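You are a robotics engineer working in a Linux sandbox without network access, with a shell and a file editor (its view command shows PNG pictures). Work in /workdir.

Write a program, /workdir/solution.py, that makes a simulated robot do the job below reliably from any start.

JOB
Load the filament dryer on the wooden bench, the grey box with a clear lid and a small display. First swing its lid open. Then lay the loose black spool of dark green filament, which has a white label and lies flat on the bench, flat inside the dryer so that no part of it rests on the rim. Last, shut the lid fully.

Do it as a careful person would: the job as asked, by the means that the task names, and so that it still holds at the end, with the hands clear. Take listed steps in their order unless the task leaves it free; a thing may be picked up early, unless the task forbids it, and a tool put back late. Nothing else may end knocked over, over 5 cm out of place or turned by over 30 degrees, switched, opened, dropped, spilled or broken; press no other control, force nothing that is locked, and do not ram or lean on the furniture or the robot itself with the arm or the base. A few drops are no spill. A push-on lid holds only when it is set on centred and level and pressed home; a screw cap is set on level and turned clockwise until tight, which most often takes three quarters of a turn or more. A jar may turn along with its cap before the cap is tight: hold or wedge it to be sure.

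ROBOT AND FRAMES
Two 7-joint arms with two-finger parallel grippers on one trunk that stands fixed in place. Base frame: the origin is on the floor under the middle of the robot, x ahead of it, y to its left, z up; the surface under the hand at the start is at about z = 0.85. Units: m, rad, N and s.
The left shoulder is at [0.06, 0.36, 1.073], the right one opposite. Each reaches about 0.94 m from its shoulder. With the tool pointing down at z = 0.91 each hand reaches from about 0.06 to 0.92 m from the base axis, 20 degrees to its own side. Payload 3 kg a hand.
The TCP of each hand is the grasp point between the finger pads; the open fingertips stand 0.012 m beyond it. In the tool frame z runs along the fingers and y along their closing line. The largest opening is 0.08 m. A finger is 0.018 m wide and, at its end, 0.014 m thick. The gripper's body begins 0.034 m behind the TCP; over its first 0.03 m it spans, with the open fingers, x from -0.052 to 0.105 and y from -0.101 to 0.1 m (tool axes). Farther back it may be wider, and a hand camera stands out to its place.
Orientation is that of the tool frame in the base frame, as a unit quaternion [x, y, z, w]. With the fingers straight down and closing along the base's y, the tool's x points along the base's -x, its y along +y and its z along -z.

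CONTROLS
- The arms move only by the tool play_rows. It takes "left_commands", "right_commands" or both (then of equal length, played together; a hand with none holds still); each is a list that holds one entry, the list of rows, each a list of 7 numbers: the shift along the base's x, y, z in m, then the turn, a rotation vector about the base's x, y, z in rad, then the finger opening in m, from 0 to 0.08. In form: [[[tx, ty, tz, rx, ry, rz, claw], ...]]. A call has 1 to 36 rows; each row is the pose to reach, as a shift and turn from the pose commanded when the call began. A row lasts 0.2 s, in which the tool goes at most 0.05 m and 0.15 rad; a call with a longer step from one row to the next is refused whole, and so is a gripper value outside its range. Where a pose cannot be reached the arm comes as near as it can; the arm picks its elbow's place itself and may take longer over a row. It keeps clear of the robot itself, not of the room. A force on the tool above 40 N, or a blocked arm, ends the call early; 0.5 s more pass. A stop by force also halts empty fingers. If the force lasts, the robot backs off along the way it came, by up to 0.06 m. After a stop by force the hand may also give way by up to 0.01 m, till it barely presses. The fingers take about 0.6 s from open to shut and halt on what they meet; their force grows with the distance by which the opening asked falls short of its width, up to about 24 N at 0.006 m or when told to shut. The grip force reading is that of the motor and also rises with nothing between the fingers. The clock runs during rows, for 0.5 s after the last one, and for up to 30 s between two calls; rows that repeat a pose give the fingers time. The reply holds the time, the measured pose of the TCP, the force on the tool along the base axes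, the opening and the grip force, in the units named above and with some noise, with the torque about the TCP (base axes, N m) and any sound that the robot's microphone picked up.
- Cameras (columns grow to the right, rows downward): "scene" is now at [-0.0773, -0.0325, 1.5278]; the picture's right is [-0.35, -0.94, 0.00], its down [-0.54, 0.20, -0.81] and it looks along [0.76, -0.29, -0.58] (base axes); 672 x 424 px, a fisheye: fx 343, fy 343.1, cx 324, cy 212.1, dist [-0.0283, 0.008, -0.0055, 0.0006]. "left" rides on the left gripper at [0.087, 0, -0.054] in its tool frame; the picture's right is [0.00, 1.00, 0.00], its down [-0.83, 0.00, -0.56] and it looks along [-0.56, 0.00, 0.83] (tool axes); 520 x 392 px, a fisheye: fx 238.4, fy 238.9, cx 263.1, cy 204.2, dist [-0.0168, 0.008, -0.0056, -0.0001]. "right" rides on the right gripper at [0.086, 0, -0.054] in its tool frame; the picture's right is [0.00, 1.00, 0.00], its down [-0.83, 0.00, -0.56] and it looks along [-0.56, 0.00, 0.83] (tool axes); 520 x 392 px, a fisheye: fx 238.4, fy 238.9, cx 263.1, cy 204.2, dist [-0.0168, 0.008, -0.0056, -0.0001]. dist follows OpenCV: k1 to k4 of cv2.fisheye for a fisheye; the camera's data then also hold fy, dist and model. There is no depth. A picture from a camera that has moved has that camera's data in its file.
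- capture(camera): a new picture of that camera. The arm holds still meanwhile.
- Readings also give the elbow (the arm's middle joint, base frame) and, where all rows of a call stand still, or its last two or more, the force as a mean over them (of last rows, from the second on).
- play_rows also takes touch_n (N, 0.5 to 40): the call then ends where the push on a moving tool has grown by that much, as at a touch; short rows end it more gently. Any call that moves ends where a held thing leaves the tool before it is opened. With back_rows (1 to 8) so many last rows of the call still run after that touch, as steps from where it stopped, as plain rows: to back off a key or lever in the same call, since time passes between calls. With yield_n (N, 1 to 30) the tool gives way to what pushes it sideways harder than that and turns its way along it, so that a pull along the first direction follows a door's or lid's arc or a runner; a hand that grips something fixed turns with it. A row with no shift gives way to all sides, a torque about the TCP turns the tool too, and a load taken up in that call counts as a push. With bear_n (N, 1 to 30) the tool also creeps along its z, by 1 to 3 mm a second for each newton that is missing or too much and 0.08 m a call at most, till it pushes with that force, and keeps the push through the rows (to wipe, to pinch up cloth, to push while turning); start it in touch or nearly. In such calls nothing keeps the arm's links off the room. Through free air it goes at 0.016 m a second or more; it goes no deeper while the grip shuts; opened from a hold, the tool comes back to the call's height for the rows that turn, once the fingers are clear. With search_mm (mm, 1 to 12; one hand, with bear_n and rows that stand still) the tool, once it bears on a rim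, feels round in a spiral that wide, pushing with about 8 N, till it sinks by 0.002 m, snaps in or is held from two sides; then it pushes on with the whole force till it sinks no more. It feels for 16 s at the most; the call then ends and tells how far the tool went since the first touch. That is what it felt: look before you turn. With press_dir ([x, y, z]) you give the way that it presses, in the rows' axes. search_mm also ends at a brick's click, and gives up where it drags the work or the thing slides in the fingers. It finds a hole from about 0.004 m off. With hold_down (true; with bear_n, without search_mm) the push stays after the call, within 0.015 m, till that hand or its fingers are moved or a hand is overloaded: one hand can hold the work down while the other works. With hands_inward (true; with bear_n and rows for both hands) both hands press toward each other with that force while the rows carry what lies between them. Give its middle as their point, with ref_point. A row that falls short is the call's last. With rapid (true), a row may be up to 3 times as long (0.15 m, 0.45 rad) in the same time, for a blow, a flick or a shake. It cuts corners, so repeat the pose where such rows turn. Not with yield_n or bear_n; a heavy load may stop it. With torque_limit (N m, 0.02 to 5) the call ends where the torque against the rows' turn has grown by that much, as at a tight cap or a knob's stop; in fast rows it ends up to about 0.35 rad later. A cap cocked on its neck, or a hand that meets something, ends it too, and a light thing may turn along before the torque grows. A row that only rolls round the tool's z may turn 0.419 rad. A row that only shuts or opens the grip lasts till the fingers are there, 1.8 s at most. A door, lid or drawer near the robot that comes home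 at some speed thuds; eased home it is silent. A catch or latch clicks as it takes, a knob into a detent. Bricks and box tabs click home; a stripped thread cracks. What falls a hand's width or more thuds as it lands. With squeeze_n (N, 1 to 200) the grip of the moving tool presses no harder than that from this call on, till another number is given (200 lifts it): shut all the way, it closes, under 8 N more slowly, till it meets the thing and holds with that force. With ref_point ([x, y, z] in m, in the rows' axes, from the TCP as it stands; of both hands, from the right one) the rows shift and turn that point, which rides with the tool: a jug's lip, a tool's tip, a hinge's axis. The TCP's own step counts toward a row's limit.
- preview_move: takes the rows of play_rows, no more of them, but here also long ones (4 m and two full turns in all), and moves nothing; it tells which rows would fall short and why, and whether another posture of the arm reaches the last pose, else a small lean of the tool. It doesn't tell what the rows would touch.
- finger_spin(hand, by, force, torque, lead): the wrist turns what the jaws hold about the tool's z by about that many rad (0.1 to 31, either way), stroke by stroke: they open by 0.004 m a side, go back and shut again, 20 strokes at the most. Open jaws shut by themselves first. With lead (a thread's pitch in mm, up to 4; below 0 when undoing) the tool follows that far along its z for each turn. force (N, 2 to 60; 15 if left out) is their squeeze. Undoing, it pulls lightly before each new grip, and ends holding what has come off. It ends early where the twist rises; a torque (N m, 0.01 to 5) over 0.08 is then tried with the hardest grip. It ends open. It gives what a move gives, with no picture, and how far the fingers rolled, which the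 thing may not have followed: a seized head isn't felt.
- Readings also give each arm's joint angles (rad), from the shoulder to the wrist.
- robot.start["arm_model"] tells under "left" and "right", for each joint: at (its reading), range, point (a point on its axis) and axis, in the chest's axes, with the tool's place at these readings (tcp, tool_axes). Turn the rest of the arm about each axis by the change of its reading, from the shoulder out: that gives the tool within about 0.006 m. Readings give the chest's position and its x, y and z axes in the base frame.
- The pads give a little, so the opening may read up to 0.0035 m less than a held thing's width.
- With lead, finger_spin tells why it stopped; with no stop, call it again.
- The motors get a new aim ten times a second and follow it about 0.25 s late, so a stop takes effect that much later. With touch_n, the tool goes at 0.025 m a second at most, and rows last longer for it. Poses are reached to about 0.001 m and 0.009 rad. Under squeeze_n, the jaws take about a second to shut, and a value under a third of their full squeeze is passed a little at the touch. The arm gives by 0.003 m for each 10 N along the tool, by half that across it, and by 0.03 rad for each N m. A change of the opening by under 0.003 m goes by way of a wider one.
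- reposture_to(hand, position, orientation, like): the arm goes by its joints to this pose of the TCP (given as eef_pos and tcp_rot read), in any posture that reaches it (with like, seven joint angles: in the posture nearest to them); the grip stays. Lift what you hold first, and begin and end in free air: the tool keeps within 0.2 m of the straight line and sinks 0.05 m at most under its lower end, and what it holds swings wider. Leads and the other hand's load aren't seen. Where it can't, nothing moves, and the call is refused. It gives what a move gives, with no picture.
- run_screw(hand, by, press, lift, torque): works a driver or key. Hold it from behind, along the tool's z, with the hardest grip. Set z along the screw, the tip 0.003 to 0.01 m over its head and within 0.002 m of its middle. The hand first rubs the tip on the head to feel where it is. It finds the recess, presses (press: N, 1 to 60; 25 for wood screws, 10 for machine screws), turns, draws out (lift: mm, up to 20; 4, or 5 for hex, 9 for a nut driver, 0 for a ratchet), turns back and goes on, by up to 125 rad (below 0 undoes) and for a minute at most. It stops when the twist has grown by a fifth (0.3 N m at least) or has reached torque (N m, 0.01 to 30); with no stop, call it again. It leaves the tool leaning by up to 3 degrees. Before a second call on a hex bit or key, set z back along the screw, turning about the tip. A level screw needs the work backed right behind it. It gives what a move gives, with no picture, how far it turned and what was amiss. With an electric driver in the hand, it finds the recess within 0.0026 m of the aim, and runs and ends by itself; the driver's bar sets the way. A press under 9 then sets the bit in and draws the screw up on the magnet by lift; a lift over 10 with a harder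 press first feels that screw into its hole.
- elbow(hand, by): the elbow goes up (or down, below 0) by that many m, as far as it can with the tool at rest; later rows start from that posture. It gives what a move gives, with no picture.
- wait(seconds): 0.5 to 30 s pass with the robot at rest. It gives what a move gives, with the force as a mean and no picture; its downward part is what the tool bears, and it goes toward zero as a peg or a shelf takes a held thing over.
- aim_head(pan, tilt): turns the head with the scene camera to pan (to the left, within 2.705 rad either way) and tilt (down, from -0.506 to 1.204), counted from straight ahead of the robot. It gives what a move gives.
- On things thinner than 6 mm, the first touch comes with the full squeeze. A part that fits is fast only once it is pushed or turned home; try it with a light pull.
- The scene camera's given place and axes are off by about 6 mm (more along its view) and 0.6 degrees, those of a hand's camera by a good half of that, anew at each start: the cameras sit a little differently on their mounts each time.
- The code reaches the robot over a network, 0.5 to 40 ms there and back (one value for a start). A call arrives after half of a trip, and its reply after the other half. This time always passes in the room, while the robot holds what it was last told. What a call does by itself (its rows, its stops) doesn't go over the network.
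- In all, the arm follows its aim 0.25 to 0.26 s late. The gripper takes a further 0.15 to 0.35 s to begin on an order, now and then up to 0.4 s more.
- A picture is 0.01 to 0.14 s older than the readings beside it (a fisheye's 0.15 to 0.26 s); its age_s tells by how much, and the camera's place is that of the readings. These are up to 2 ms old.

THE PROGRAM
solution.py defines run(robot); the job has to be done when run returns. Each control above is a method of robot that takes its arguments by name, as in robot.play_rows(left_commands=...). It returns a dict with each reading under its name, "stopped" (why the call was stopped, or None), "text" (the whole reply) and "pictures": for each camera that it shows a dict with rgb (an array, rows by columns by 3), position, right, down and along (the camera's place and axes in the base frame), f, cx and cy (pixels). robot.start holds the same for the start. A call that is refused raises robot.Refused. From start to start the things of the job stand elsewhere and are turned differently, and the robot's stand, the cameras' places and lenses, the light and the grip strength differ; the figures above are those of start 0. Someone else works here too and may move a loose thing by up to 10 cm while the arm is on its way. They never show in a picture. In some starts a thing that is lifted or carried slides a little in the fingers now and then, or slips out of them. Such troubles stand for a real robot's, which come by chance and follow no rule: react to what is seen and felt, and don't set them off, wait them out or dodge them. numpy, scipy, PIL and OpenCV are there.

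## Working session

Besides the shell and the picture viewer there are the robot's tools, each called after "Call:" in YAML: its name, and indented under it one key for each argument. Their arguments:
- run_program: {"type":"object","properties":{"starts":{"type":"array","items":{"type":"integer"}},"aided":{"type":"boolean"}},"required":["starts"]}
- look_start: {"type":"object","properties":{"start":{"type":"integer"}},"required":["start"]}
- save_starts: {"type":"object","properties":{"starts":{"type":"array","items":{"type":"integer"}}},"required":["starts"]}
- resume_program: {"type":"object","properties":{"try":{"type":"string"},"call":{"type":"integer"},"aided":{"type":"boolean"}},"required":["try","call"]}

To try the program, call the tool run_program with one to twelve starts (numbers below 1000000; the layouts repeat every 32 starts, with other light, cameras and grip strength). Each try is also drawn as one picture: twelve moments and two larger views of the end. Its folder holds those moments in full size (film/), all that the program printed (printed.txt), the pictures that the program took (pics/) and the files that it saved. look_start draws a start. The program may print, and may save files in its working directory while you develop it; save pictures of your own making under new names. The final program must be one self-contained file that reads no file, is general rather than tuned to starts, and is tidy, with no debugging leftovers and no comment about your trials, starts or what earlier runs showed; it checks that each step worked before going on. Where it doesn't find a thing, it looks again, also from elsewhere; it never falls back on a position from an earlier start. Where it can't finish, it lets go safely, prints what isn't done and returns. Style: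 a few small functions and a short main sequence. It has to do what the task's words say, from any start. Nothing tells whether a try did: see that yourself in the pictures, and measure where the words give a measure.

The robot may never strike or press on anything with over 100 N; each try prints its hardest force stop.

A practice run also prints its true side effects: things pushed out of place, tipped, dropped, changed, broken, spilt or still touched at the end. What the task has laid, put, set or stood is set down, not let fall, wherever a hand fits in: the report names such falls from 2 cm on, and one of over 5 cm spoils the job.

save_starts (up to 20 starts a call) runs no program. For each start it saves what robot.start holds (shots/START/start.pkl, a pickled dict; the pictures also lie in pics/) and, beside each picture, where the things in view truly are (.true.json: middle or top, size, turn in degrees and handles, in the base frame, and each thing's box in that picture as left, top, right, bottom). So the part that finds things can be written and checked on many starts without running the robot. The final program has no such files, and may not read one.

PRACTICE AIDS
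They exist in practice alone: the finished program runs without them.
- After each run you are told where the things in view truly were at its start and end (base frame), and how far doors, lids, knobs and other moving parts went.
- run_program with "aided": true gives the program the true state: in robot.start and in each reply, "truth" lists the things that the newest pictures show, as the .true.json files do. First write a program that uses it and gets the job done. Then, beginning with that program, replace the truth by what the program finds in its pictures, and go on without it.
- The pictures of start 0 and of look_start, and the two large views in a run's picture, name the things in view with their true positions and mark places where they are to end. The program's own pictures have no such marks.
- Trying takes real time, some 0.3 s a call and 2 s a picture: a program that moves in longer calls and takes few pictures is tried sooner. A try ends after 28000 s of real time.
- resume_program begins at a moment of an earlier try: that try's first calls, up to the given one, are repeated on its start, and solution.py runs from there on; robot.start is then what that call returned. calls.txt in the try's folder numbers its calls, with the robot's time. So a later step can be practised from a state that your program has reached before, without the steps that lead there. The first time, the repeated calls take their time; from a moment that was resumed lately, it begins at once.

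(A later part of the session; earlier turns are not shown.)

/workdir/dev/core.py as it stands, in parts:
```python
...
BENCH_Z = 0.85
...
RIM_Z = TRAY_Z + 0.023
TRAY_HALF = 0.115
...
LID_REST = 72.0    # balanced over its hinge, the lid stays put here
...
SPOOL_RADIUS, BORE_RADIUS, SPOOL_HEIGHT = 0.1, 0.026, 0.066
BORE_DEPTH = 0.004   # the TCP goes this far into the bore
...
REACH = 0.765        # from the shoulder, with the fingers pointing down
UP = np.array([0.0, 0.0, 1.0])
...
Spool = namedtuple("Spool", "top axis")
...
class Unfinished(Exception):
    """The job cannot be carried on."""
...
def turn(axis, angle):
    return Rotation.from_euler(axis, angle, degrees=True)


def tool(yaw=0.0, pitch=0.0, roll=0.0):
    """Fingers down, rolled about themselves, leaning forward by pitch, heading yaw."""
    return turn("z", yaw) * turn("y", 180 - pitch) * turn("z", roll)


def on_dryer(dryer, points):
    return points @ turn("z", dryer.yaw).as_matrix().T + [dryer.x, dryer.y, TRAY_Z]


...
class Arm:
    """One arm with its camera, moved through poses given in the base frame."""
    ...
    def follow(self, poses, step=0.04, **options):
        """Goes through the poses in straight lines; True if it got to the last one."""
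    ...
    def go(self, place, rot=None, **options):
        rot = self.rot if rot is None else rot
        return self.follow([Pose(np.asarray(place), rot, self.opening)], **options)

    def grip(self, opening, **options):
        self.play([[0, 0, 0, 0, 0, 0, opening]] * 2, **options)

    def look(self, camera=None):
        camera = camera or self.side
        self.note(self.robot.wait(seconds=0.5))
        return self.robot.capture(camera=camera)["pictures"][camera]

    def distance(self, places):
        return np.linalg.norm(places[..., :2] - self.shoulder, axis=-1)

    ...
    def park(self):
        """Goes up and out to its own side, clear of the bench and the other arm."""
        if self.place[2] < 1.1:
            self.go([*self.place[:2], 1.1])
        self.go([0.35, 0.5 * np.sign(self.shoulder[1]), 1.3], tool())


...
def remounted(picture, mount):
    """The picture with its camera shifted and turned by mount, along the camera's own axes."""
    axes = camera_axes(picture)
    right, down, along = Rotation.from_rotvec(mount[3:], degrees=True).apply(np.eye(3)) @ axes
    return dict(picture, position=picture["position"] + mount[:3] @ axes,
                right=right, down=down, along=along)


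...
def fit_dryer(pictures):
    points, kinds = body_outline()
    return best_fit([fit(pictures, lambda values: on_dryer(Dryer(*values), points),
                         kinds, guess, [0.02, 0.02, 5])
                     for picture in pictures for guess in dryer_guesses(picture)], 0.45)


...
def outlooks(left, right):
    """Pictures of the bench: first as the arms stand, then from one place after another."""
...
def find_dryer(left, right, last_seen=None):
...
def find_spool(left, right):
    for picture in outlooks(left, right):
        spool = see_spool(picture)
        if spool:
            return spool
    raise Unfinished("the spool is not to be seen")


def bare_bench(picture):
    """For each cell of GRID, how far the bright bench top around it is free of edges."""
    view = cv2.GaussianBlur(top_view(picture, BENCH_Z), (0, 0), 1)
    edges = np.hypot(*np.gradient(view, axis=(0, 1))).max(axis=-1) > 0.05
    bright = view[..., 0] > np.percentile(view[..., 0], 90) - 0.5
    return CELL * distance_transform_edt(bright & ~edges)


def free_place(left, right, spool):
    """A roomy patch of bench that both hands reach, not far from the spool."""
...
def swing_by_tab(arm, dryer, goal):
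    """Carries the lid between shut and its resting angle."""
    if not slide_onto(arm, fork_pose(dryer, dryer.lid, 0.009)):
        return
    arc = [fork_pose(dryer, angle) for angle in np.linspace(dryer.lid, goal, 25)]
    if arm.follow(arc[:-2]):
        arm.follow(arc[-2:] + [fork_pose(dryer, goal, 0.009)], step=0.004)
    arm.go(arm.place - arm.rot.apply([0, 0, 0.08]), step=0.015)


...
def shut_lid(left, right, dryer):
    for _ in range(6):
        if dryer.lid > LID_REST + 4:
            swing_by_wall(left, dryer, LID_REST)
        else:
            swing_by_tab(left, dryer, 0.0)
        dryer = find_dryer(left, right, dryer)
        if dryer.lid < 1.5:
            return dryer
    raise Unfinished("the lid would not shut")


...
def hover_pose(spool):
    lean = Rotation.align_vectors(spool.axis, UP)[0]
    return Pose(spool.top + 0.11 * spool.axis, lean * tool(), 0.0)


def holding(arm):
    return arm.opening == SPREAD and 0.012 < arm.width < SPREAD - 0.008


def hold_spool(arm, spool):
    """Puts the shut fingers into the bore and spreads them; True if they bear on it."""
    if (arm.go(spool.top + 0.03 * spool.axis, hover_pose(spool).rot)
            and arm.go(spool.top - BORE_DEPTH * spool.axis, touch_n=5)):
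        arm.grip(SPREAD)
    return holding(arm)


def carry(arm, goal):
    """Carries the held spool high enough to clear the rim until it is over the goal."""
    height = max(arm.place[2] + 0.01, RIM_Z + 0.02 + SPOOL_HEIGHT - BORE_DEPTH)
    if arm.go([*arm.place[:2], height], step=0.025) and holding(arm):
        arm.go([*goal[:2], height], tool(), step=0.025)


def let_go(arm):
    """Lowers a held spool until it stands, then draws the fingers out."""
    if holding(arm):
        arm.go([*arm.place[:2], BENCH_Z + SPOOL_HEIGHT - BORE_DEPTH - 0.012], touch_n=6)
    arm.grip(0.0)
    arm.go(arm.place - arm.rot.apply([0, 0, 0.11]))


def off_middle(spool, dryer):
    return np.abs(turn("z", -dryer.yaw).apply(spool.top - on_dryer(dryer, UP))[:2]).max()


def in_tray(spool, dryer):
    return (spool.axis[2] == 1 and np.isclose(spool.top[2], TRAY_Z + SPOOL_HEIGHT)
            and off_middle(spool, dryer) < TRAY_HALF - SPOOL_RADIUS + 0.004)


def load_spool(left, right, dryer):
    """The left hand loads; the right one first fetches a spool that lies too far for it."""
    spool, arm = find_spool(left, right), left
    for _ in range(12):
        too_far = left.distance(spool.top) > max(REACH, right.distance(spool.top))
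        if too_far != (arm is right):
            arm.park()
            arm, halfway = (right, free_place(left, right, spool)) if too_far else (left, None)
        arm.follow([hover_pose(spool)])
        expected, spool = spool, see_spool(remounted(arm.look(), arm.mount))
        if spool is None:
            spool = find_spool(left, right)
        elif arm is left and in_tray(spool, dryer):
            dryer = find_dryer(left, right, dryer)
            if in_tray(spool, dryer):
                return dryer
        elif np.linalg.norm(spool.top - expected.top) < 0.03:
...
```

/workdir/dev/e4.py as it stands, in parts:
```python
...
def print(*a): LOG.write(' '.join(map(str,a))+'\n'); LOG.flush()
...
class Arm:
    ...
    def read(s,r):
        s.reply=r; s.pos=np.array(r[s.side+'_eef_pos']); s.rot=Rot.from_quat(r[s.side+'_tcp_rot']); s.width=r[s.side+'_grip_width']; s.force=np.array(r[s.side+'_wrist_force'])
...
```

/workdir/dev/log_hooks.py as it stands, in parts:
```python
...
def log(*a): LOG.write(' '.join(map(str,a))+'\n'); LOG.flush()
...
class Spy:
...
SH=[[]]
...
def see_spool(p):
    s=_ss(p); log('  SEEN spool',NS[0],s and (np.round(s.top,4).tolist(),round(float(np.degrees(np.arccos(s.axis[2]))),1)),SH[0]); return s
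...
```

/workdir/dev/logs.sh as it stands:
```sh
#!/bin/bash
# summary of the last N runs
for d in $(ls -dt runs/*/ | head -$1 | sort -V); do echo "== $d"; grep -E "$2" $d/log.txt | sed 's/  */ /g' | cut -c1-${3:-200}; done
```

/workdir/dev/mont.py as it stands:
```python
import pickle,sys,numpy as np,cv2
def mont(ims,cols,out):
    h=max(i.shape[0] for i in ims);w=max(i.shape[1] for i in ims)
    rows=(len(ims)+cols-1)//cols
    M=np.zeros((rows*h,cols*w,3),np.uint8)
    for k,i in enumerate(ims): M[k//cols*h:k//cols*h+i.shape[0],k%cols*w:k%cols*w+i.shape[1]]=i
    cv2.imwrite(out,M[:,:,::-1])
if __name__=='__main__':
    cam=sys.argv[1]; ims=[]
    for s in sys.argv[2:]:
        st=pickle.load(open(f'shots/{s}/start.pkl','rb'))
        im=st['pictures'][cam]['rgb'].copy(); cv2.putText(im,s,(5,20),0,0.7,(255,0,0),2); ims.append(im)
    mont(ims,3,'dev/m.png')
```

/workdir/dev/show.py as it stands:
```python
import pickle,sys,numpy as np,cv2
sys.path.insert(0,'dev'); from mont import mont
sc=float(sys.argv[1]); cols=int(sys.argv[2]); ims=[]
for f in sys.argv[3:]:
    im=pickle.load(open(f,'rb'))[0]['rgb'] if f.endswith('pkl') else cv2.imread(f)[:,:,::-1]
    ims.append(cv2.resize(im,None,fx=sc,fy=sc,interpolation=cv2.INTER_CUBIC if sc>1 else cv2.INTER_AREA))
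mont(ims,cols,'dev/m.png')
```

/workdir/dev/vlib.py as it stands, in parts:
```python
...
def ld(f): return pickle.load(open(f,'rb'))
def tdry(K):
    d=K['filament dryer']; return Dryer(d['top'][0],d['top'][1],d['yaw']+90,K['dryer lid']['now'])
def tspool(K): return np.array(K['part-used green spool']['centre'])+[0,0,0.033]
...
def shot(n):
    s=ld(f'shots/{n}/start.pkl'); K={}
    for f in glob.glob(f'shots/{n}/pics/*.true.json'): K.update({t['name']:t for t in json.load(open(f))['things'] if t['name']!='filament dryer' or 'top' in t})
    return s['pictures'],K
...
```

```bash
cd /workdir; sed -i 's/0.009)\], step=0.004)/0.009)], step=0.002)/' dev/core.py; grep -n 'step=0.002' dev/core.py; grep -n aim_head runs/017_start84/calls.txt; cat > dev/h2.py <<'E'

CASES=__CASES__
_carry=carry; DROP=[]
def carry(arm,goal):
    if not DROP: return _carry(arm,goal)
    _carry(arm,DROP.pop()); arm.grip(0.0); log('  == dropped')
def run(robot):
    robot.start.setdefault('arm_model',{'left':{'point':[[.06,.36,0]]},'right':{'point':[[.06,-.36,0]]}})
    robot=Spy(robot); left,right=Arm(robot,'left'),Arm(robot,'right')
    dryer=find_dryer(left,right)
    for i,c in enumerate(CASES):
        log('  -- case',c); p=on_dryer(dryer,np.r_[c,0])
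        if i==0: DROP.append(p)
        else:
            s=find_spool(left,right); left.follow([hover_pose(s)]); s=see_spool(remounted(left.look(),left.mount)); hold_spool(left,s); DROP.append(p); carry(left,None); let_go(left)
        try: dryer=load_spool(left,right,dryer); log('  == loaded')
        except Unfinished as e: log('  == FAILED',e); return
E
cat > dev/mk.sh <<'E'
#!/bin/bash
cat dev/core.py dev/log_hooks.py > solution.py; sed "s/__CASES__/$2/" dev/$1.py >> solution.py; python -c "import ast;ast.parse(open('solution.py').read())"
E
chmod +x dev/mk.sh; dev/mk.sh h2 '[(-.05,0),(0,-.05),(.04,.04),(-.03,-.03),(-.3,-.15)]'
```

```text
465:        arm.follow(arc[-2:] + [fork_pose(dryer, goal, 0.009)], step=0.002)
2:2 3.9 s aim_head
41:41 73.6 s aim_head
```

Call:
resume_program:
  try: "017_start84"
  call: 40
  aided: true

```text
start 84: the program ran to its end; ended at 396 s after 210 calls; force stops 0; side effects: none; picture: runs/021_start84/film.png
truly, at the start (base frame, m): dryer lid middle [0.715, 0.14, 0.952], turned to -0.0 degrees (shut 0.0, open 105.0); part-used green spool middle [0.548, -0.135, 0.883], turned -119.0 degrees; filament dryer top [0.72, 0.14, 0.89], turned -90.0 degrees; lid middle [0.57, 0.43, 0.918], turned -90.0 degrees
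truly, at the end (base frame, m): dryer lid middle [0.918, 0.141, 1.029], turned to 105.0 degrees (shut 0.0, open 105.0); part-used green spool middle [0.721, 0.136, 0.923], turned -117.0 degrees; heat dial middle [0.557, 0.115, 0.896], turned to -0.0 degrees (shut -60.0, open 60.0); start key middle [0.562, 0.05, 0.891], slid to -0.0 (shut 0.0, open 0.003); filament dryer middle [0.692, 0.14, 0.881], turned -90.0 degrees; bead dish middle [0.675, 0.325, 0.871], turned -90.0 degrees; lid middle [0.57, 0.43, 0.918], turned -90.0 degrees; gift tin middle [0.57, 0.43, 0.88], turned -90.0 degrees; beaker of drying beads middle [0.74, 0.43, 0.898], turned -90.0 degrees
truly, parts that move: dryer lid turns from 0 (shut) to 105 (open) degrees: -0 at the start, -0 to 105 on the way, 105 at the end; heat dial turns from -60 (shut) to 60 (open) degrees: -0 at the start, -0 to -0 on the way, -0 at the end; start key slides from 0 (shut) to 3 (open) mm: -0 at the start, -0 to -0 on the way, -0 at the end; bench scale tare button slides from 0 (shut) to 2 (open) mm: -0 at the start, -0 to -0 on the way, -0 at the end
```

```bash
cd /workdir; cat > dev/l.sh <<'E'
#!/bin/bash
dev/logs.sh ${1:-1} " == | -- |heard|STOP|SEEN spool|load_spool TRUE|not reach|$2" 230 | sed -E 's/el=.*q=\[[^]]*\]//; s/STOP the force on the tool changed.*/TOUCH/; s/load_spool TRUE lid//; s/(SEEN spool .*\) \[[0-9.]*, [0-9.]*).*/\1]/'; cat $(ls -dt runs/*/ | head -1)/printed.txt
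E
chmod +x dev/l.sh; sed -i 's/|not reach|$2"/|not reach${2:+|$2}"/' dev/l.sh; dev/l.sh
```

```text
== runs/021_start84/
 -- case (-0.05, 0)
 SEEN spool 4 ([0.5485, -0.1352, 0.916], 0.0) [0.82, 0.6]
 shot 5  105.0 dryer [0.72, 0.141, 0.89] 0.0 spool [0.548, -0.135, 0.883] 0
 SEEN spool 5 ([0.5472, -0.136, 0.916], 0.0) [0.8, 0.33]
 == dropped
 shot 6  105.0 dryer [0.72, 0.141, 0.89] 0.0 spool [0.676, 0.14, 0.936] 7
 SEEN spool 6 ([0.6798, 0.1393, 0.9674], 7.4) [0.74, 0.42]
 shot 7  105.0 dryer [0.72, 0.141, 0.89] 0.0 spool [0.676, 0.14, 0.936] 7
 SEEN spool 7 ([0.6801, 0.139, 0.9679], 7.6) [0.74, 0.4]
129.6 l let_go p=[0.721 0.138 0.951] F=[-0.4 0.2 -1.7] w=0.0258  TOUCH
 shot 8  105.0 dryer [0.72, 0.141, 0.89] 0.0 spool [0.721, 0.138, 0.923] 0
 SEEN spool 8 ([0.7208, 0.1374, 0.956], 0.0) [0.76, 0.6]
 == loaded
 -- case (0, -0.05)
 SEEN spool 11 ([0.7665, 0.1463, 0.9223], 5.6) [0.65, 0.65]
 SEEN spool 12 ([0.7206, 0.1373, 0.956], 0.0) [0.57, 0.34]
 == dropped
 SEEN spool 13 ([0.7371, 0.0982, 0.9555], 7.0) [0.78, 0.69]
 shot 14  105.0 dryer [0.72, 0.141, 0.89] 0.0 spool [0.721, 0.092, 0.936] 8
 SEEN spool 14 ([0.7208, 0.0947, 0.9688], 7.5) [0.75, 0.73]
188.0 l let_go p=[0.721 0.138 0.951] F=[ 0. 0.6 -1. ] w=0.026  TOUCH
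 shot 15  105.0 dryer [0.72, 0.141, 0.89] 0.0 spool [0.72, 0.138, 0.923] 0
 SEEN spool 15 ([0.7197, 0.1369, 0.956], 0.0) [0.76, 0.64]
 == loaded
 -- case (0.04, 0.04)
 SEEN spool 18 ([0.6954, 0.1306, 0.979], 0.0) [0.64, 0.63]
 SEEN spool 19 ([0.7196, 0.1374, 0.956], 0.0) [0.71, 0.37]
 == dropped
 SEEN spool 20 ([0.7476, 0.1668, 0.9761], 11.9) [0.69, 0.52]
 shot 21  105.0 dryer [0.72, 0.141, 0.89] 0.0 spool [0.755, 0.171, 0.944] 12
 SEEN spool 21 ([0.7493, 0.1664, 0.9746], 12.6) [0.72, 0.72]
248.6 l let_go p=[0.72 0.14 0.951] F=[-0.5 0. -1.1] w=0.0258  TOUCH
 shot 22  105.0 dryer [0.72, 0.141, 0.89] 0.0 spool [0.719, 0.14, 0.923] 0
 SEEN spool 22 ([0.7194, 0.1386, 0.956], 0.0) [0.77, 0.6]
 == loaded
 -- case (-0.03, -0.03)
 SEEN spool 25 ([0.7644, 0.1477, 0.9227], 5.8) [0.65, 0.64]
 SEEN spool 26 ([0.7189, 0.1386, 0.956], 0.0) [0.64, 0.29]
 == dropped
 SEEN spool 27 ([0.7217, 0.1286, 0.9556], 5.6) [0.76, 0.67]
 shot 28  105.0 dryer [0.72, 0.141, 0.89] 0.0 spool [0.709, 0.123, 0.934] 6
 SEEN spool 28 ([0.7086, 0.1253, 0.9657], 6.4) [0.74, 0.33]
307.9 l let_go p=[0.721 0.137 0.952] F=[ 0.3 -1.2 -0.4] w=0.0261  TOUCH
 shot 29  105.0 dryer [0.72, 0.141, 0.89] 0.0 spool [0.721, 0.137, 0.923] 0
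 SEEN spool 29 ([0.7215, 0.1355, 0.956], 0.0) [0.8, 0.62]
 == loaded
 -- case (-0.3, -0.15)
 SEEN spool 32 ([0.7674, 0.1443, 0.9223], 5.9) [0.66, 0.65]
 SEEN spool 33 ([0.721, 0.1359, 0.956], 0.0) [0.63, 0.34]
 == dropped
 SEEN spool 34 ([0.4268, -0.0106, 0.916], 0.0) [0.75, 0.38]
 shot 35  105.0 dryer [0.72, 0.141, 0.89] 0.0 spool [0.421, -0.011, 0.883] 0
 SEEN spool 35 ([0.4209, -0.0125, 0.916], 0.0) [0.74, 0.3]
357.9 l hold_spool p=[ 0.421 -0.013 0.928] F=[ 0.3 -0.7 1.4] w=0.0  TOUCH
 shot 36  105.0 dryer [0.72, 0.141, 0.89] 0.0 spool [0.367, -0.067, 0.883] 0
 SEEN spool 36 ([0.3664, -0.0682, 0.916], 0.0) [0.69, 0.41]
 shot 37  105.0 dryer [0.72, 0.141, 0.89] 0.0 spool [0.367, -0.067, 0.883] 0
 SEEN spool 37 ([0.3666, -0.0677, 0.916], 0.0) [0.79, 0.4]
382.5 l let_go p=[0.721 0.136 0.954] F=[-0.6 0.7 -0.5] w=0.0259  TOUCH
 shot 38  105.0 dryer [0.72, 0.141, 0.89] 0.0 spool [0.721, 0.136, 0.923] 0
 SEEN spool 38 ([0.7206, 0.1356, 0.956], 0.0) [0.76, 0.59]
 == loaded
```

```bash
cd /workdir; dev/mk.sh h2 '[(-.10,-.03),(-.14,-.06),(-.19,-.10),(-.24,-.12),(-.1,-.15),(-.17,0)]'
```

```text
(no output)
```

Call:
resume_program:
  try: "017_start84"
  call: 40
  aided: true

```text
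start 84: the program ran to its end; ended at 466 s after 245 calls; force stops 1, the hardest at 40 N; side effects: none; picture: runs/022_start84/film.png
truly, at the start (base frame, m): dryer lid middle [0.715, 0.14, 0.952], turned to -0.0 degrees (shut 0.0, open 105.0); part-used green spool middle [0.548, -0.135, 0.883], turned -119.0 degrees; filament dryer top [0.72, 0.14, 0.89], turned -90.0 degrees; lid middle [0.57, 0.43, 0.918], turned -90.0 degrees
truly, at the end (base frame, m): dryer lid middle [0.918, 0.141, 1.029], turned to 105.0 degrees (shut 0.0, open 105.0); part-used green spool middle [0.72, 0.141, 0.923], turned -106.0 degrees; heat dial middle [0.557, 0.115, 0.896], turned to -0.2 degrees (shut -60.0, open 60.0); start key middle [0.562, 0.05, 0.891], slid to -0.0 (shut 0.0, open 0.003); filament dryer middle [0.692, 0.14, 0.881], turned -90.0 degrees; bead dish middle [0.675, 0.325, 0.871], turned -90.0 degrees; lid middle [0.57, 0.43, 0.918], turned -90.0 degrees; gift tin middle [0.57, 0.43, 0.88], turned -90.0 degrees; beaker of drying beads middle [0.74, 0.43, 0.898], turned -90.0 degrees
truly, parts that move: dryer lid turns from 0 (shut) to 105 (open) degrees: -0 at the start, -0 to 105 on the way, 105 at the end; heat dial turns from -60 (shut) to 60 (open) degrees: -0 at the start, -0.4 to 0.6 on the way, -0.2 at the end; start key slides from 0 (shut) to 3 (open) mm: -0 at the start, -0 to -0 on the way, -0 at the end; bench scale tare button slides from 0 (shut) to 2 (open) mm: -0 at the start, -0 to -0 on the way, -0 at the end
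```

```bash
cd /workdir; dev/l.sh
```

```text
== runs/022_start84/
 -- case (-0.1, -0.03)
 SEEN spool 4 ([0.5482, -0.1352, 0.916], 0.0) [0.84, 0.6]
 shot 5  105.0 dryer [0.72, 0.141, 0.89] 0.0 spool [0.548, -0.135, 0.883] 0
 SEEN spool 5 ([0.5474, -0.1362, 0.916], 0.0) [0.8, 0.33]
 == dropped
 shot 6  105.0 dryer [0.72, 0.141, 0.89] 0.0 spool [0.622, 0.109, 0.945] 0
 SEEN spool 6 ([0.6216, 0.1078, 0.979], 0.0) [0.76, 0.44]
126.3 l let_go p=[0.722 0.139 0.954] F=[-0.7 -0.2 -1.5] w=0.0259  TOUCH
 shot 7  105.0 dryer [0.72, 0.141, 0.89] 0.0 spool [0.722, 0.139, 0.923] 0
 SEEN spool 7 ([0.7218, 0.1372, 0.956], 0.0) [0.78, 0.64]
 == loaded
 -- case (-0.14, -0.06)
 SEEN spool 10 ([0.7301, 0.1397, 0.956], 0.0) [0.61, 0.59]
 SEEN spool 11 ([0.7225, 0.1375, 0.956], 0.0) [0.77, 0.28]
 == dropped
 SEEN spool 12 ([0.5014, 0.055, 0.9338], 23.8) [0.82, 0.78]
 shot 13  105.0 dryer [0.72, 0.141, 0.89] 0.0 spool [0.503, 0.056, 0.918] 22
 SEEN spool 13 ([0.4907, 0.0521, 0.9491], 22.2) [0.79, 0.55]
189.1 l let_go p=[0.72 0.14 0.951] F=[-0.9 -0.9 -0.9] w=0.0267  TOUCH
 shot 14  105.0 dryer [0.72, 0.141, 0.89] 0.0 spool [0.718, 0.14, 0.923] 0
 SEEN spool 14 ([0.718, 0.1386, 0.956], 0.0) [0.73, 0.63]
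 == loaded
 -- case (-0.19, -0.1)
 SEEN spool 17 ([0.7266, 0.1414, 0.956], 0.0) [0.65, 0.61]
 SEEN spool 18 ([0.7179, 0.1388, 0.956], 0.0) [0.76, 0.29]
 == dropped
 SEEN spool 19 ([0.4877, 0.0359, 0.9523], 18.7) [0.68, 0.56]
 shot 20  105.0 dryer [0.72, 0.141, 0.89] 0.0 spool [0.504, 0.038, 0.917] 22
 SEEN spool 20 ([0.4923, 0.034, 0.9486], 21.3) [0.84, 0.46]
251.2 l let_go p=[0.722 0.139 0.954] F=[ 1.2 -0.2 -1.7] w=0.0261  TOUCH
 shot 21  105.0 dryer [0.72, 0.141, 0.89] 0.0 spool [0.721, 0.136, 0.923] 0
 SEEN spool 21 ([0.7214, 0.135, 0.956], 0.0) [0.79, 0.64]
 == loaded
 -- case (-0.24, -0.12)
 SEEN spool 24 ([0.7282, 0.1376, 0.956], 0.0) [0.67, 0.65]
 SEEN spool 25 ([0.7214, 0.1345, 0.956], 0.0) [0.76, 0.32]
289.2 l carry p=[0.481 0.021 0.997] F=[-0.3 -1.1 0.2] w=0.0  ['heard: click']
 == dropped
 SEEN spool 26 ([0.4409, -0.0441, 0.916], 0.0) [0.76, 0.48]
 shot 27  105.0 dryer [0.72, 0.141, 0.89] 0.0 spool [0.437, -0.045, 0.883] 0
 SEEN spool 27 ([0.4367, -0.0466, 0.916], 0.0) [0.74, 0.33]
300.2 l hold_spool p=[ 0.436 -0.047 0.928] F=[-0.7 0.7 2.6] w=0.0  TOUCH
 shot 28  105.0 dryer [0.72, 0.141, 0.89] 0.0 spool [0.383, -0.101, 0.883] 0
 SEEN spool 28 ([0.3829, -0.103, 0.916], 0.0) [0.65, 0.33]
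 shot 29  105.0 dryer [0.72, 0.141, 0.89] 0.0 spool [0.383, -0.101, 0.883] 0
 SEEN spool 29 ([0.3828, -0.1026, 0.916], 0.0) [0.77, 0.31]
325.2 l let_go p=[0.72 0.141 0.952] F=[-0.4 0.3 -1.3] w=0.0263  TOUCH
 shot 30  105.0 dryer [0.72, 0.141, 0.89] 0.0 spool [0.721, 0.141, 0.923] 0
 SEEN spool 30 ([0.7207, 0.1392, 0.956], 0.0) [0.75, 0.66]
 == loaded
 -- case (-0.1, -0.15)
 SEEN spool 33 ([0.7285, 0.1421, 0.956], 0.0) [0.72, 0.62]
 SEEN spool 34 ([0.7206, 0.1393, 0.956], 0.0) [0.78, 0.28]
 == dropped
 SEEN spool 35 ([0.6252, -0.056, 0.9455], 24.1) [0.8, 0.63]
 shot 36  105.0 dryer [0.72, 0.141, 0.89] 0.0 spool [0.621, -0.044, 0.92] 24
 SEEN spool 36 ([0.6211, -0.0581, 0.9502], 23.7) [0.76, 0.44]
388.1 l let_go p=[0.722 0.136 0.951] F=[ 0.2 -0.2 -1.3] w=0.0264  TOUCH
 shot 37  105.0 dryer [0.72, 0.141, 0.89] 0.0 spool [0.721, 0.136, 0.923] 0
 SEEN spool 37 ([0.7211, 0.1352, 0.956], 0.0) [0.76, 0.37]
 == loaded
 -- case (-0.17, 0)
 SEEN spool 40 ([0.7303, 0.138, 0.956], 0.0) [0.65, 0.6]
 SEEN spool 41 ([0.7214, 0.1354, 0.956], 0.0) [0.73, 0.28]
427.2 l carry p=[0.552 0.138 1. ] F=[-0.5 0.2 0.5] w=0.0001  STOP the force on the tool passed its limit at 40 N (the readings are from 
 == dropped
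 SEEN spool 42 ([0.4816, 0.1519, 0.9477], 20.9) [0.72, 0.51]
 shot 43  105.0 dryer [0.72, 0.141, 0.89] 0.0 spool [0.493, 0.147, 0.917] 22
 SEEN spool 43 ([0.4809, 0.1502, 0.9487], 21.2) [0.85, 0.45]
451.8 l let_go p=[0.721 0.14 0.952] F=[ 0.5 0.1 -0.4] w=0.026  TOUCH
 shot 44  105.0 dryer [0.72, 0.141, 0.89] 0.0 spool [0.72, 0.141, 0.923] 0
 SEEN spool 44 ([0.7203, 0.14, 0.956], 0.0) [0.75, 0.63]
 == loaded
```

```bash
cd /workdir; cat > dev/h3.py <<'E'

def run(robot):
    left,right=Arm(robot,'left'),Arm(robot,'right'); right.park(); left.park()
    for a,sg in((right,-1),(left,1)):
      for ang in (10,25,40):
        for z in(.912,.995,1.026):
          best=None
          for d in np.arange(.76,.88,.01):
            p=np.r_[a.shoulder+d*np.array([np.cos(np.radians(ang)),-sg*np.sin(np.radians(ang))]),z]
            t=robot.preview_move(**{a.side+'_commands':[[[*(p-a.place),0,0,0,0.08]]]})['text']
            if 'every row is in reach' not in t: break
            best=d
          log('  ==',a.side,ang,z,best)
E
dev/mk.sh h3 ''
```

```text
(no output)
```

Call:
run_program:
  starts: [49]
  aided: true

```text
start 49: the program ran to its end; ended at 7 s after 97 calls; force stops 0; side effects: none; picture: runs/023_start49/film.png
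truly, at the start (base frame, m): dryer lid middle [0.765, 0.14, 0.952], turned to -0.0 degrees (shut 0.0, open 105.0); part-used green spool middle [0.722, -0.113, 0.883], turned -6.0 degrees; filament dryer top [0.77, 0.14, 0.89], turned -90.0 degrees; lid middle [0.62, 0.43, 0.918], turned -90.0 degrees
truly, at the end (base frame, m): dryer lid middle [0.765, 0.14, 0.952], turned to -0.0 degrees (shut 0.0, open 105.0); part-used green spool middle [0.722, -0.113, 0.883], turned -6.0 degrees; filament dryer top [0.77, 0.14, 0.89], turned -90.0 degrees
truly, parts that move: dryer lid turns from 0 (shut) to 105 (open) degrees: -0 at the start, -0 to -0 on the way, -0 at the end
```

```bash
cd /workdir; dev/l.sh; python - <<'E'
exec(open('dev/vlib.py').read())
for n in range(32):
    P,K=shot(n); t=tspool(K); d=tdry(K); s=ld(f'shots/{n}/start.pkl')['arm_model']
    print(n,t[:2],d[:2],round(np.hypot(t[0]-.06,t[1]-.36),3),round(np.hypot(t[0]-.06,t[1]+.36),3),np.round(s['left']['point'][0],3)) if np.hypot(t[0]-.06,t[1]-.36)>.74 else 0
E
```

```text
== runs/023_start49/
 == right 10 0.912 0.8
 == right 10 0.995 0.79
 == right 10 1.026 0.79
 == right 25 0.912 0.8
 == right 25 0.995 0.79
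 == right 25 1.026 0.79
 == right 40 0.912 0.8
 == right 40 0.995 0.79
 == right 40 1.026 0.79
 == left 10 0.912 0.8
 == left 10 0.995 0.79
 == left 10 1.026 0.79
 == left 25 0.912 0.8
 == left 25 0.995 0.79
 == left 25 1.026 0.79
 == left 40 0.912 0.8
 == left 40 0.995 0.79
 == left 40 1.026 0.78
1 [ 0.573 -0.195] (0.77, 0.09) 0.756 0.539 [0.06 0.36 0.  ]
2 [ 0.617 -0.135] (0.77, 0.14) 0.745 0.601 [0.06 0.36 0.  ]
6 [ 0.639 -0.198] (0.77, 0.09) 0.804 0.601 [0.06 0.36 0.  ]
12 [ 0.606 -0.145] (0.77, 0.14) 0.744 0.587 [0.06 0.36 0.  ]
17 [ 0.722 -0.113] (0.77, 0.14) 0.814 0.707 [0.06 0.36 0.  ]
18 [ 0.708 -0.192] (0.77, 0.09) 0.851 0.669 [0.06 0.36 0.  ]
26 [ 0.595 -0.191] (0.77, 0.09) 0.768 0.561 [0.06 0.36 0.  ]
27 [ 0.647 -0.193] (0.72, 0.09) 0.806 0.61 [0.06 0.36 0.  ]
28 [ 0.597 -0.185] (0.77, 0.09) 0.765 0.565 [0.06 0.36 0.  ]
```

```bash
cd /workdir; python - <<'E'
s=open('dev/core.py').read()
a=s.index('def carry(arm, goal)')
s=s[:a]+'''def carry(arm, goal):
    """Carries the held spool high enough to clear the rim until it is over the goal."""
    height = max(arm.place[2] + 0.01, RIM_Z + 0.02 + SPOOL_HEIGHT - BORE_DEPTH)
    if arm.go([*arm.place[:2], height], step=0.025) and holding(arm):
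        arm.go([*goal[:2], height], tool(), step=0.025)


def set_down(arm):
    """Lowers the spool, if it is still held, until it stands; returns where it should lie."""
    if holding(arm):
        arm.go([*arm.place[:2], BENCH_Z + SPOOL_HEIGHT - BORE_DEPTH - 0.012], touch_n=6)
    return Spool(arm.place + BORE_DEPTH * UP, UP)


def let_go(arm):
    arm.grip(0.0)
    arm.go(arm.place - arm.rot.apply([0, 0, 0.11]))


def move_spool(arm, spool, goal):
    """One attempt to pick the spool up and set it down at the goal; returns where to look for it."""
    if hold_spool(arm, spool):
        carry(arm, goal)
        spool = set_down(arm)
    let_go(arm)
    return spool


def in_tray(spool, dryer):
    """Whether the spool lies level, down on the tray floor and inside the rim."""
    offset = turn("z", -dryer.yaw).apply(spool.top - on_dryer(dryer, SPOOL_HEIGHT * UP))
    return (np.allclose(spool.axis, UP) and abs(offset[2]) < 0.005
            and np.abs(offset[:2]).max() < TRAY_HALF - SPOOL_RADIUS + 0.004)


def load_spool(left, right, dryer):
    """The left hand loads; the right one first fetches a spool that lies too far for it."""
    spool, arm, halfway = find_spool(left, right), left, None
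    for _ in range(16):
        too_far = left.distance(spool.top) > max(REACH, right.distance(spool.top))
        if too_far and arm is left:
            left.park()
            arm, halfway = right, free_place(left, right, spool)
        elif arm is right and not too_far:
            right.park()
            arm = left
        arm.follow([hover_pose(spool)])
        expected, spool = spool, see_spool(remounted(arm.look(), arm.mount))
        if spool is None:
            spool = find_spool(left, right)
        elif np.linalg.norm(spool.top - expected.top) > 0.03:
            continue    # look again from straight above it
        elif in_tray(spool, dryer):
            dryer = find_dryer(left, right, dryer)
            if in_tray(spool, dryer):
                return dryer
        else:
            spool = move_spool(arm, spool, halfway if too_far else on_dryer(dryer, UP))
    raise Unfinished("the spool would not come to lie flat in the tray")


# ---------------------------------------------------------------- the job

def run(robot):
    left, right = Arm(robot, "left"), Arm(robot, "right")
    to_do = {"open the lid": open_lid, "lay the spool in the dryer": load_spool,
             "shut the lid": shut_lid}
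    try:
        right.park()
        dryer = find_dryer(left, right)
        for name, step in list(to_do.items()):
            dryer = step(left, right, dryer)
            del to_do[name]
    except (Unfinished, robot.Refused) as reason:
        print(f"Not done: {', '.join(to_do)} ({reason}).")
    for arm in (left, right):
        if holding(arm):
            set_down(arm)
            let_go(arm)
        arm.park()
'''
s=s.replace("if dryer.lid > LID_REST + 4:","if dryer.lid > LID_REST + 2.5:").replace("if dryer.lid < 1.5:","if dryer.lid < 1.0:")
open('dev/core.py','w').write(s)
E
cat > dev/h4.py <<'E'

# every outlook is examined, then the spool is made invisible
_ol=outlooks; _ss2=see_spool; N=[0]
def find_spool(left,right):
    for p in outlooks(left,right):
        _ss2(p); f=fit_dryer([p]); log('  == dryer',f and np.round(f.values,3),SH[0]); log('  == free',bare_bench(p).max().round(3))
    raise Unfinished("the spool is not to be seen")
E
dev/mk.sh h4 ''
```

```text
(no output)
```

Call:
run_program:
  starts: [50,43]
  aided: true

```text
start 50: the program ran to its end; ended at 122 s after 72 calls; force stops 0; side effects: none; picture: runs/024_start50/film.png
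truly, at the start (base frame, m): dryer lid middle [0.765, 0.09, 0.952], turned to -0.0 degrees (shut 0.0, open 105.0); part-used green spool middle [0.708, -0.192, 0.883], turned -109.0 degrees; filament dryer top [0.77, 0.09, 0.89], turned -90.0 degrees
truly, at the end (base frame, m): dryer lid middle [0.967, 0.092, 1.029], turned to 105.0 degrees (shut 0.0, open 105.0); part-used green spool middle [0.708, -0.192, 0.883], turned -109.0 degrees; filament dryer top [0.77, 0.091, 0.89], turned -90.0 degrees
truly, parts that move: dryer lid turns from 0 (shut) to 105 (open) degrees: -0 at the start, -0 to 105 on the way, 105 at the end; heat dial turns from -60 (shut) to 60 (open) degrees: -0 at the start, -0 to -0 on the way, -0 at the end; start key slides from 0 (shut) to 3 (open) mm: -0 at the start, -0 to -0 on the way, -0 at the end; bench scale tare button slides from 0 (shut) to 2 (open) mm: -0 at the start, -0 to -0 on the way, -0 at the end
Not done: lay the spool in the dryer, shut the lid (the spool is not to be seen).

start 43: the program ran to its end; ended at 129 s after 73 calls; force stops 0; side effects: none; picture: runs/024_start43/film.png
truly, at the start (base frame, m): dryer lid middle [0.715, 0.14, 0.952], turned to -0.0 degrees (shut 0.0, open 105.0); part-used green spool middle [0.423, -0.153, 0.883], turned -165.0 degrees; filament dryer top [0.72, 0.14, 0.89], turned -90.0 degrees; lid middle [0.57, 0.43, 0.918], turned -90.0 degrees
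truly, at the end (base frame, m): dryer lid middle [0.918, 0.14, 1.029], turned to 105.0 degrees (shut 0.0, open 105.0); part-used green spool middle [0.423, -0.153, 0.883], turned -165.0 degrees; filament dryer top [0.72, 0.14, 0.89], turned -90.0 degrees; lid middle [0.57, 0.43, 0.918], turned -90.0 degrees
truly, parts that move: dryer lid turns from 0 (shut) to 105 (open) degrees: -0 at the start, -0 to 105 on the way, 105 at the end; heat dial turns from -60 (shut) to 60 (open) degrees: -0 at the start, -0 to -0 on the way, -0 at the end; start key slides from 0 (shut) to 3 (open) mm: -0 at the start, -0 to -0 on the way, -0 at the end; bench scale tare button slides from 0 (shut) to 2 (open) mm: -0 at the start, -0 to -0 on the way, -0 at the end
Not done: lay the spool in the dryer, shut the lid (the spool is not to be seen).
```

```bash
cd /workdir; dev/l.sh 2 'outlooks|park'; d=$(ls -dt runs/*start50/ | head -1); python dev/show.py 0.75 4 $d/*find_spool*.pkl
```

```text
== runs/024_start43/
 2.7 r park p=[ 0.35 -0.501 1.301] F=[-0.8 -1.3 -0.1] w=0.0802  
 SEEN spool 8 ([0.4219, -0.1547, 0.916], 0.0) [0.93, 0.78]
 == dryer [0.72 0.14 0.034] [0.74, 0.21, 0.16, 0.15]
 == free 0.136
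 82.6 l park p=[0.35 0.5 1.3 ] F=[0.8 0.3 0.3] w=0.08  
 83.3 r park p=[ 0.35 -0.499 1.299] F=[-0.8 0.9 0.5] w=0.0802  
 SEEN spool 9 ([0.4232, -0.1546, 0.916], 0.0) [0.91, 0.69]
 == dryer [ 0.724 0.141 -0.121] [0.83, 0.16, 0.15, 0.13]
 == free 0.144
 87.8 l park p=[0.351 0.501 1.3 ] F=[ 0.4 -0.5 -0.5] w=0.08  
 88.5 r park p=[ 0.35 -0.499 1.299] F=[ 0.1 -1.3 -0.1] w=0.0802  
 SEEN spool 10 ([0.4214, -0.1556, 0.916], 0.0) [0.92, 0.79]
 == dryer [0.723 0.14 0.002] [0.79, 0.31, 0.17]
 == free 0.148
 93.3 l park p=[0.349 0.5 1.299] F=[-0.4 -0.8 -0.1] w=0.08  
 94.0 r park p=[ 0.349 -0.501 1.301] F=[-0.5 -1. 0. ] w=0.0802  
 95.9 l outlooks p=[0.498 0.3 1.279] F=[-0.6 -0.1 0.3] w=0.08  
 99.7 l park p=[0.352 0.5 1.302] F=[0.3 0. 0.5] w=0.08  
 SEEN spool 11 None [0.47, 0.35, 0.31, 0.3, 0.29]
 == dryer [ 0.723 0.133 -0.801] [0.64, 0.08]
 == free 0.12
104.7 l outlooks p=[0.5 0.047 1.281] F=[0.3 0.6 0.8] w=0.08  
109.4 l park p=[0.349 0.5 1.299] F=[-0.6 0.6 -0.6] w=0.08  
 SEEN spool 12 ([0.4227, -0.1569, 0.916], 0.0) [0.62, 0.43]
 == dryer [ 0.724 0.135 -0.753] [0.68, 0.05]
 == free 0.127
113.5 r outlooks p=[ 0.499 -0.302 1.281] F=[0.2 0. 0.2] w=0.0802  
117.2 r park p=[ 0.352 -0.498 1.3 ] F=[-0.1 -0.1 -0.4] w=0.0802  
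 SEEN spool 13 ([0.4211, -0.1589, 0.916], 0.0) [0.64, 0.53]
 == dryer [ 0.72 0.135 -0.502] [0.73, 0.06, 0.05]
 == free 0.124
122.2 r outlooks p=[ 0.5 -0.052 1.276] F=[-1.1 -0.2 0.4] w=0.0802  
126.3 r park p=[ 0.346 -0.496 1.303] F=[0.5 0. 0.2] w=0.0802  
 SEEN spool 14 ([0.4216, -0.1606, 0.916], 0.0) [0.61, 0.3]
 == dryer [0.721 0.136 0.151] [0.76, 0.07, 0.07, 0.05]
 == free 0.132
128.5 l park p=[0.351 0.501 1.3 ] F=[-0.8 0.5 0. ] w=0.08  
129.3 r park p=[ 0.35 -0.501 1.301] F=[0.1 0.3 0.5] w=0.0802  
== runs/024_start50/
 2.3 r park p=[ 0.35 -0.501 1.3 ] F=[0.3 0.1 0.6] w=0.0801  
 54.7 l swing_by_wall p=[0.838 0.211 1.114] F=[ 0.3 1.7 -0.4] w=0.0045  STOP the held thing left the tool; the commanded pose is now the measured 
 SEEN spool 8 ([0.7139, -0.1805, 0.916], 0.0) [0.68, 0.5]
 == dryer [0.77 0.102 1.052] [0.46, 0.24]
 == free 0.149
 79.7 l park p=[0.35 0.498 1.302] F=[ 0.7 -0.3 0. ] w=0.0801  
 80.5 r park p=[ 0.35 -0.5 1.3 ] F=[-0.4 -1. -0.1] w=0.0801  
 SEEN spool 9 ([0.7097, -0.1863, 0.916], 0.0) [0.68, 0.49]
 == dryer [0.775 0.096 1.262] [0.62, 0.15]
 == free 0.148
 84.8 l park p=[0.35 0.501 1.3 ] F=[-0.4 0.4 -0.2] w=0.0801  
 85.5 r park p=[ 0.35 -0.5 1.3 ] F=[0.9 0.7 0.7] w=0.0801  
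 SEEN spool 10 ([0.7031, -0.1746, 0.916], 0.0) [0.65, 0.51]
 == dryer [0.775 0.107 0.989] [0.51, 0.21]
 == free 0.148
 90.3 l park p=[0.349 0.5 1.3 ] F=[1.1 0.6 0.5] w=0.0801  
 91.0 r park p=[ 0.35 -0.5 1.3 ] F=[0.3 0. 0.1] w=0.0801  
 93.0 l outlooks p=[0.5 0.3 1.281] F=[-0.3 0.2 -0.3] w=0.0801  
 96.0 l park p=[0.35 0.502 1.3 ] F=[ 0.5 0.3 -0.5] w=0.0801  
 SEEN spool 11 ([0.7125, -0.2013, 0.916], 0.0) [0.88, 0.59]
 == dryer [0.776 0.082 0.261] [0.81, 0.06]
 == free 0.184
100.8 l outlooks p=[0.499 0.048 1.278] F=[ 0.2 -0.3 0.6] w=0.0801  
104.8 l park p=[0.349 0.5 1.301] F=[ 0.4 -0.3 -0.1] w=0.0801  
 SEEN spool 12 ([0.7117, -0.1991, 0.916], 0.0) [0.84, 0.36]
 == dryer [ 0.776 0.084 -0.122] [0.83, 0.19]
 == free 0.126
108.1 r outlooks p=[ 0.501 -0.3 1.281] F=[ 0.3 0.1 -0.6] w=0.0801  
111.0 r park p=[ 0.346 -0.499 1.298] F=[-0.6 0.4 0.3] w=0.0801  
 SEEN spool 13 ([0.714, -0.1906, 0.916], 0.0) [0.91, 0.5]
 == dryer [ 0.776 0.09 -0.386] [0.75, 0.16, 0.14]
 == free 0.116
115.4 r outlooks p=[ 0.504 -0.052 1.28 ] F=[ 0.3 -0.4 -0.1] w=0.0801  
119.5 r park p=[ 0.347 -0.499 1.3 ] F=[ 0.5 -0.4 -0.1] w=0.0801  
 SEEN spool 14 ([0.7129, -0.1913, 0.916], 0.0) [0.89, 0.39]
 == dryer [0.777 0.093 0.013] [0.7, 0.18, 0.15]
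 == free 0.13
121.6 l park p=[0.351 0.5 1.3 ] F=[-0.4 0.2 -1.1] w=0.0801  
122.3 r park p=[ 0.35 -0.5 1.3 ] F=[ 0.3 0.2 -0.6] w=0.0801  
Not done: lay the spool in the dryer, shut the lid (the spool is not to be seen).
```

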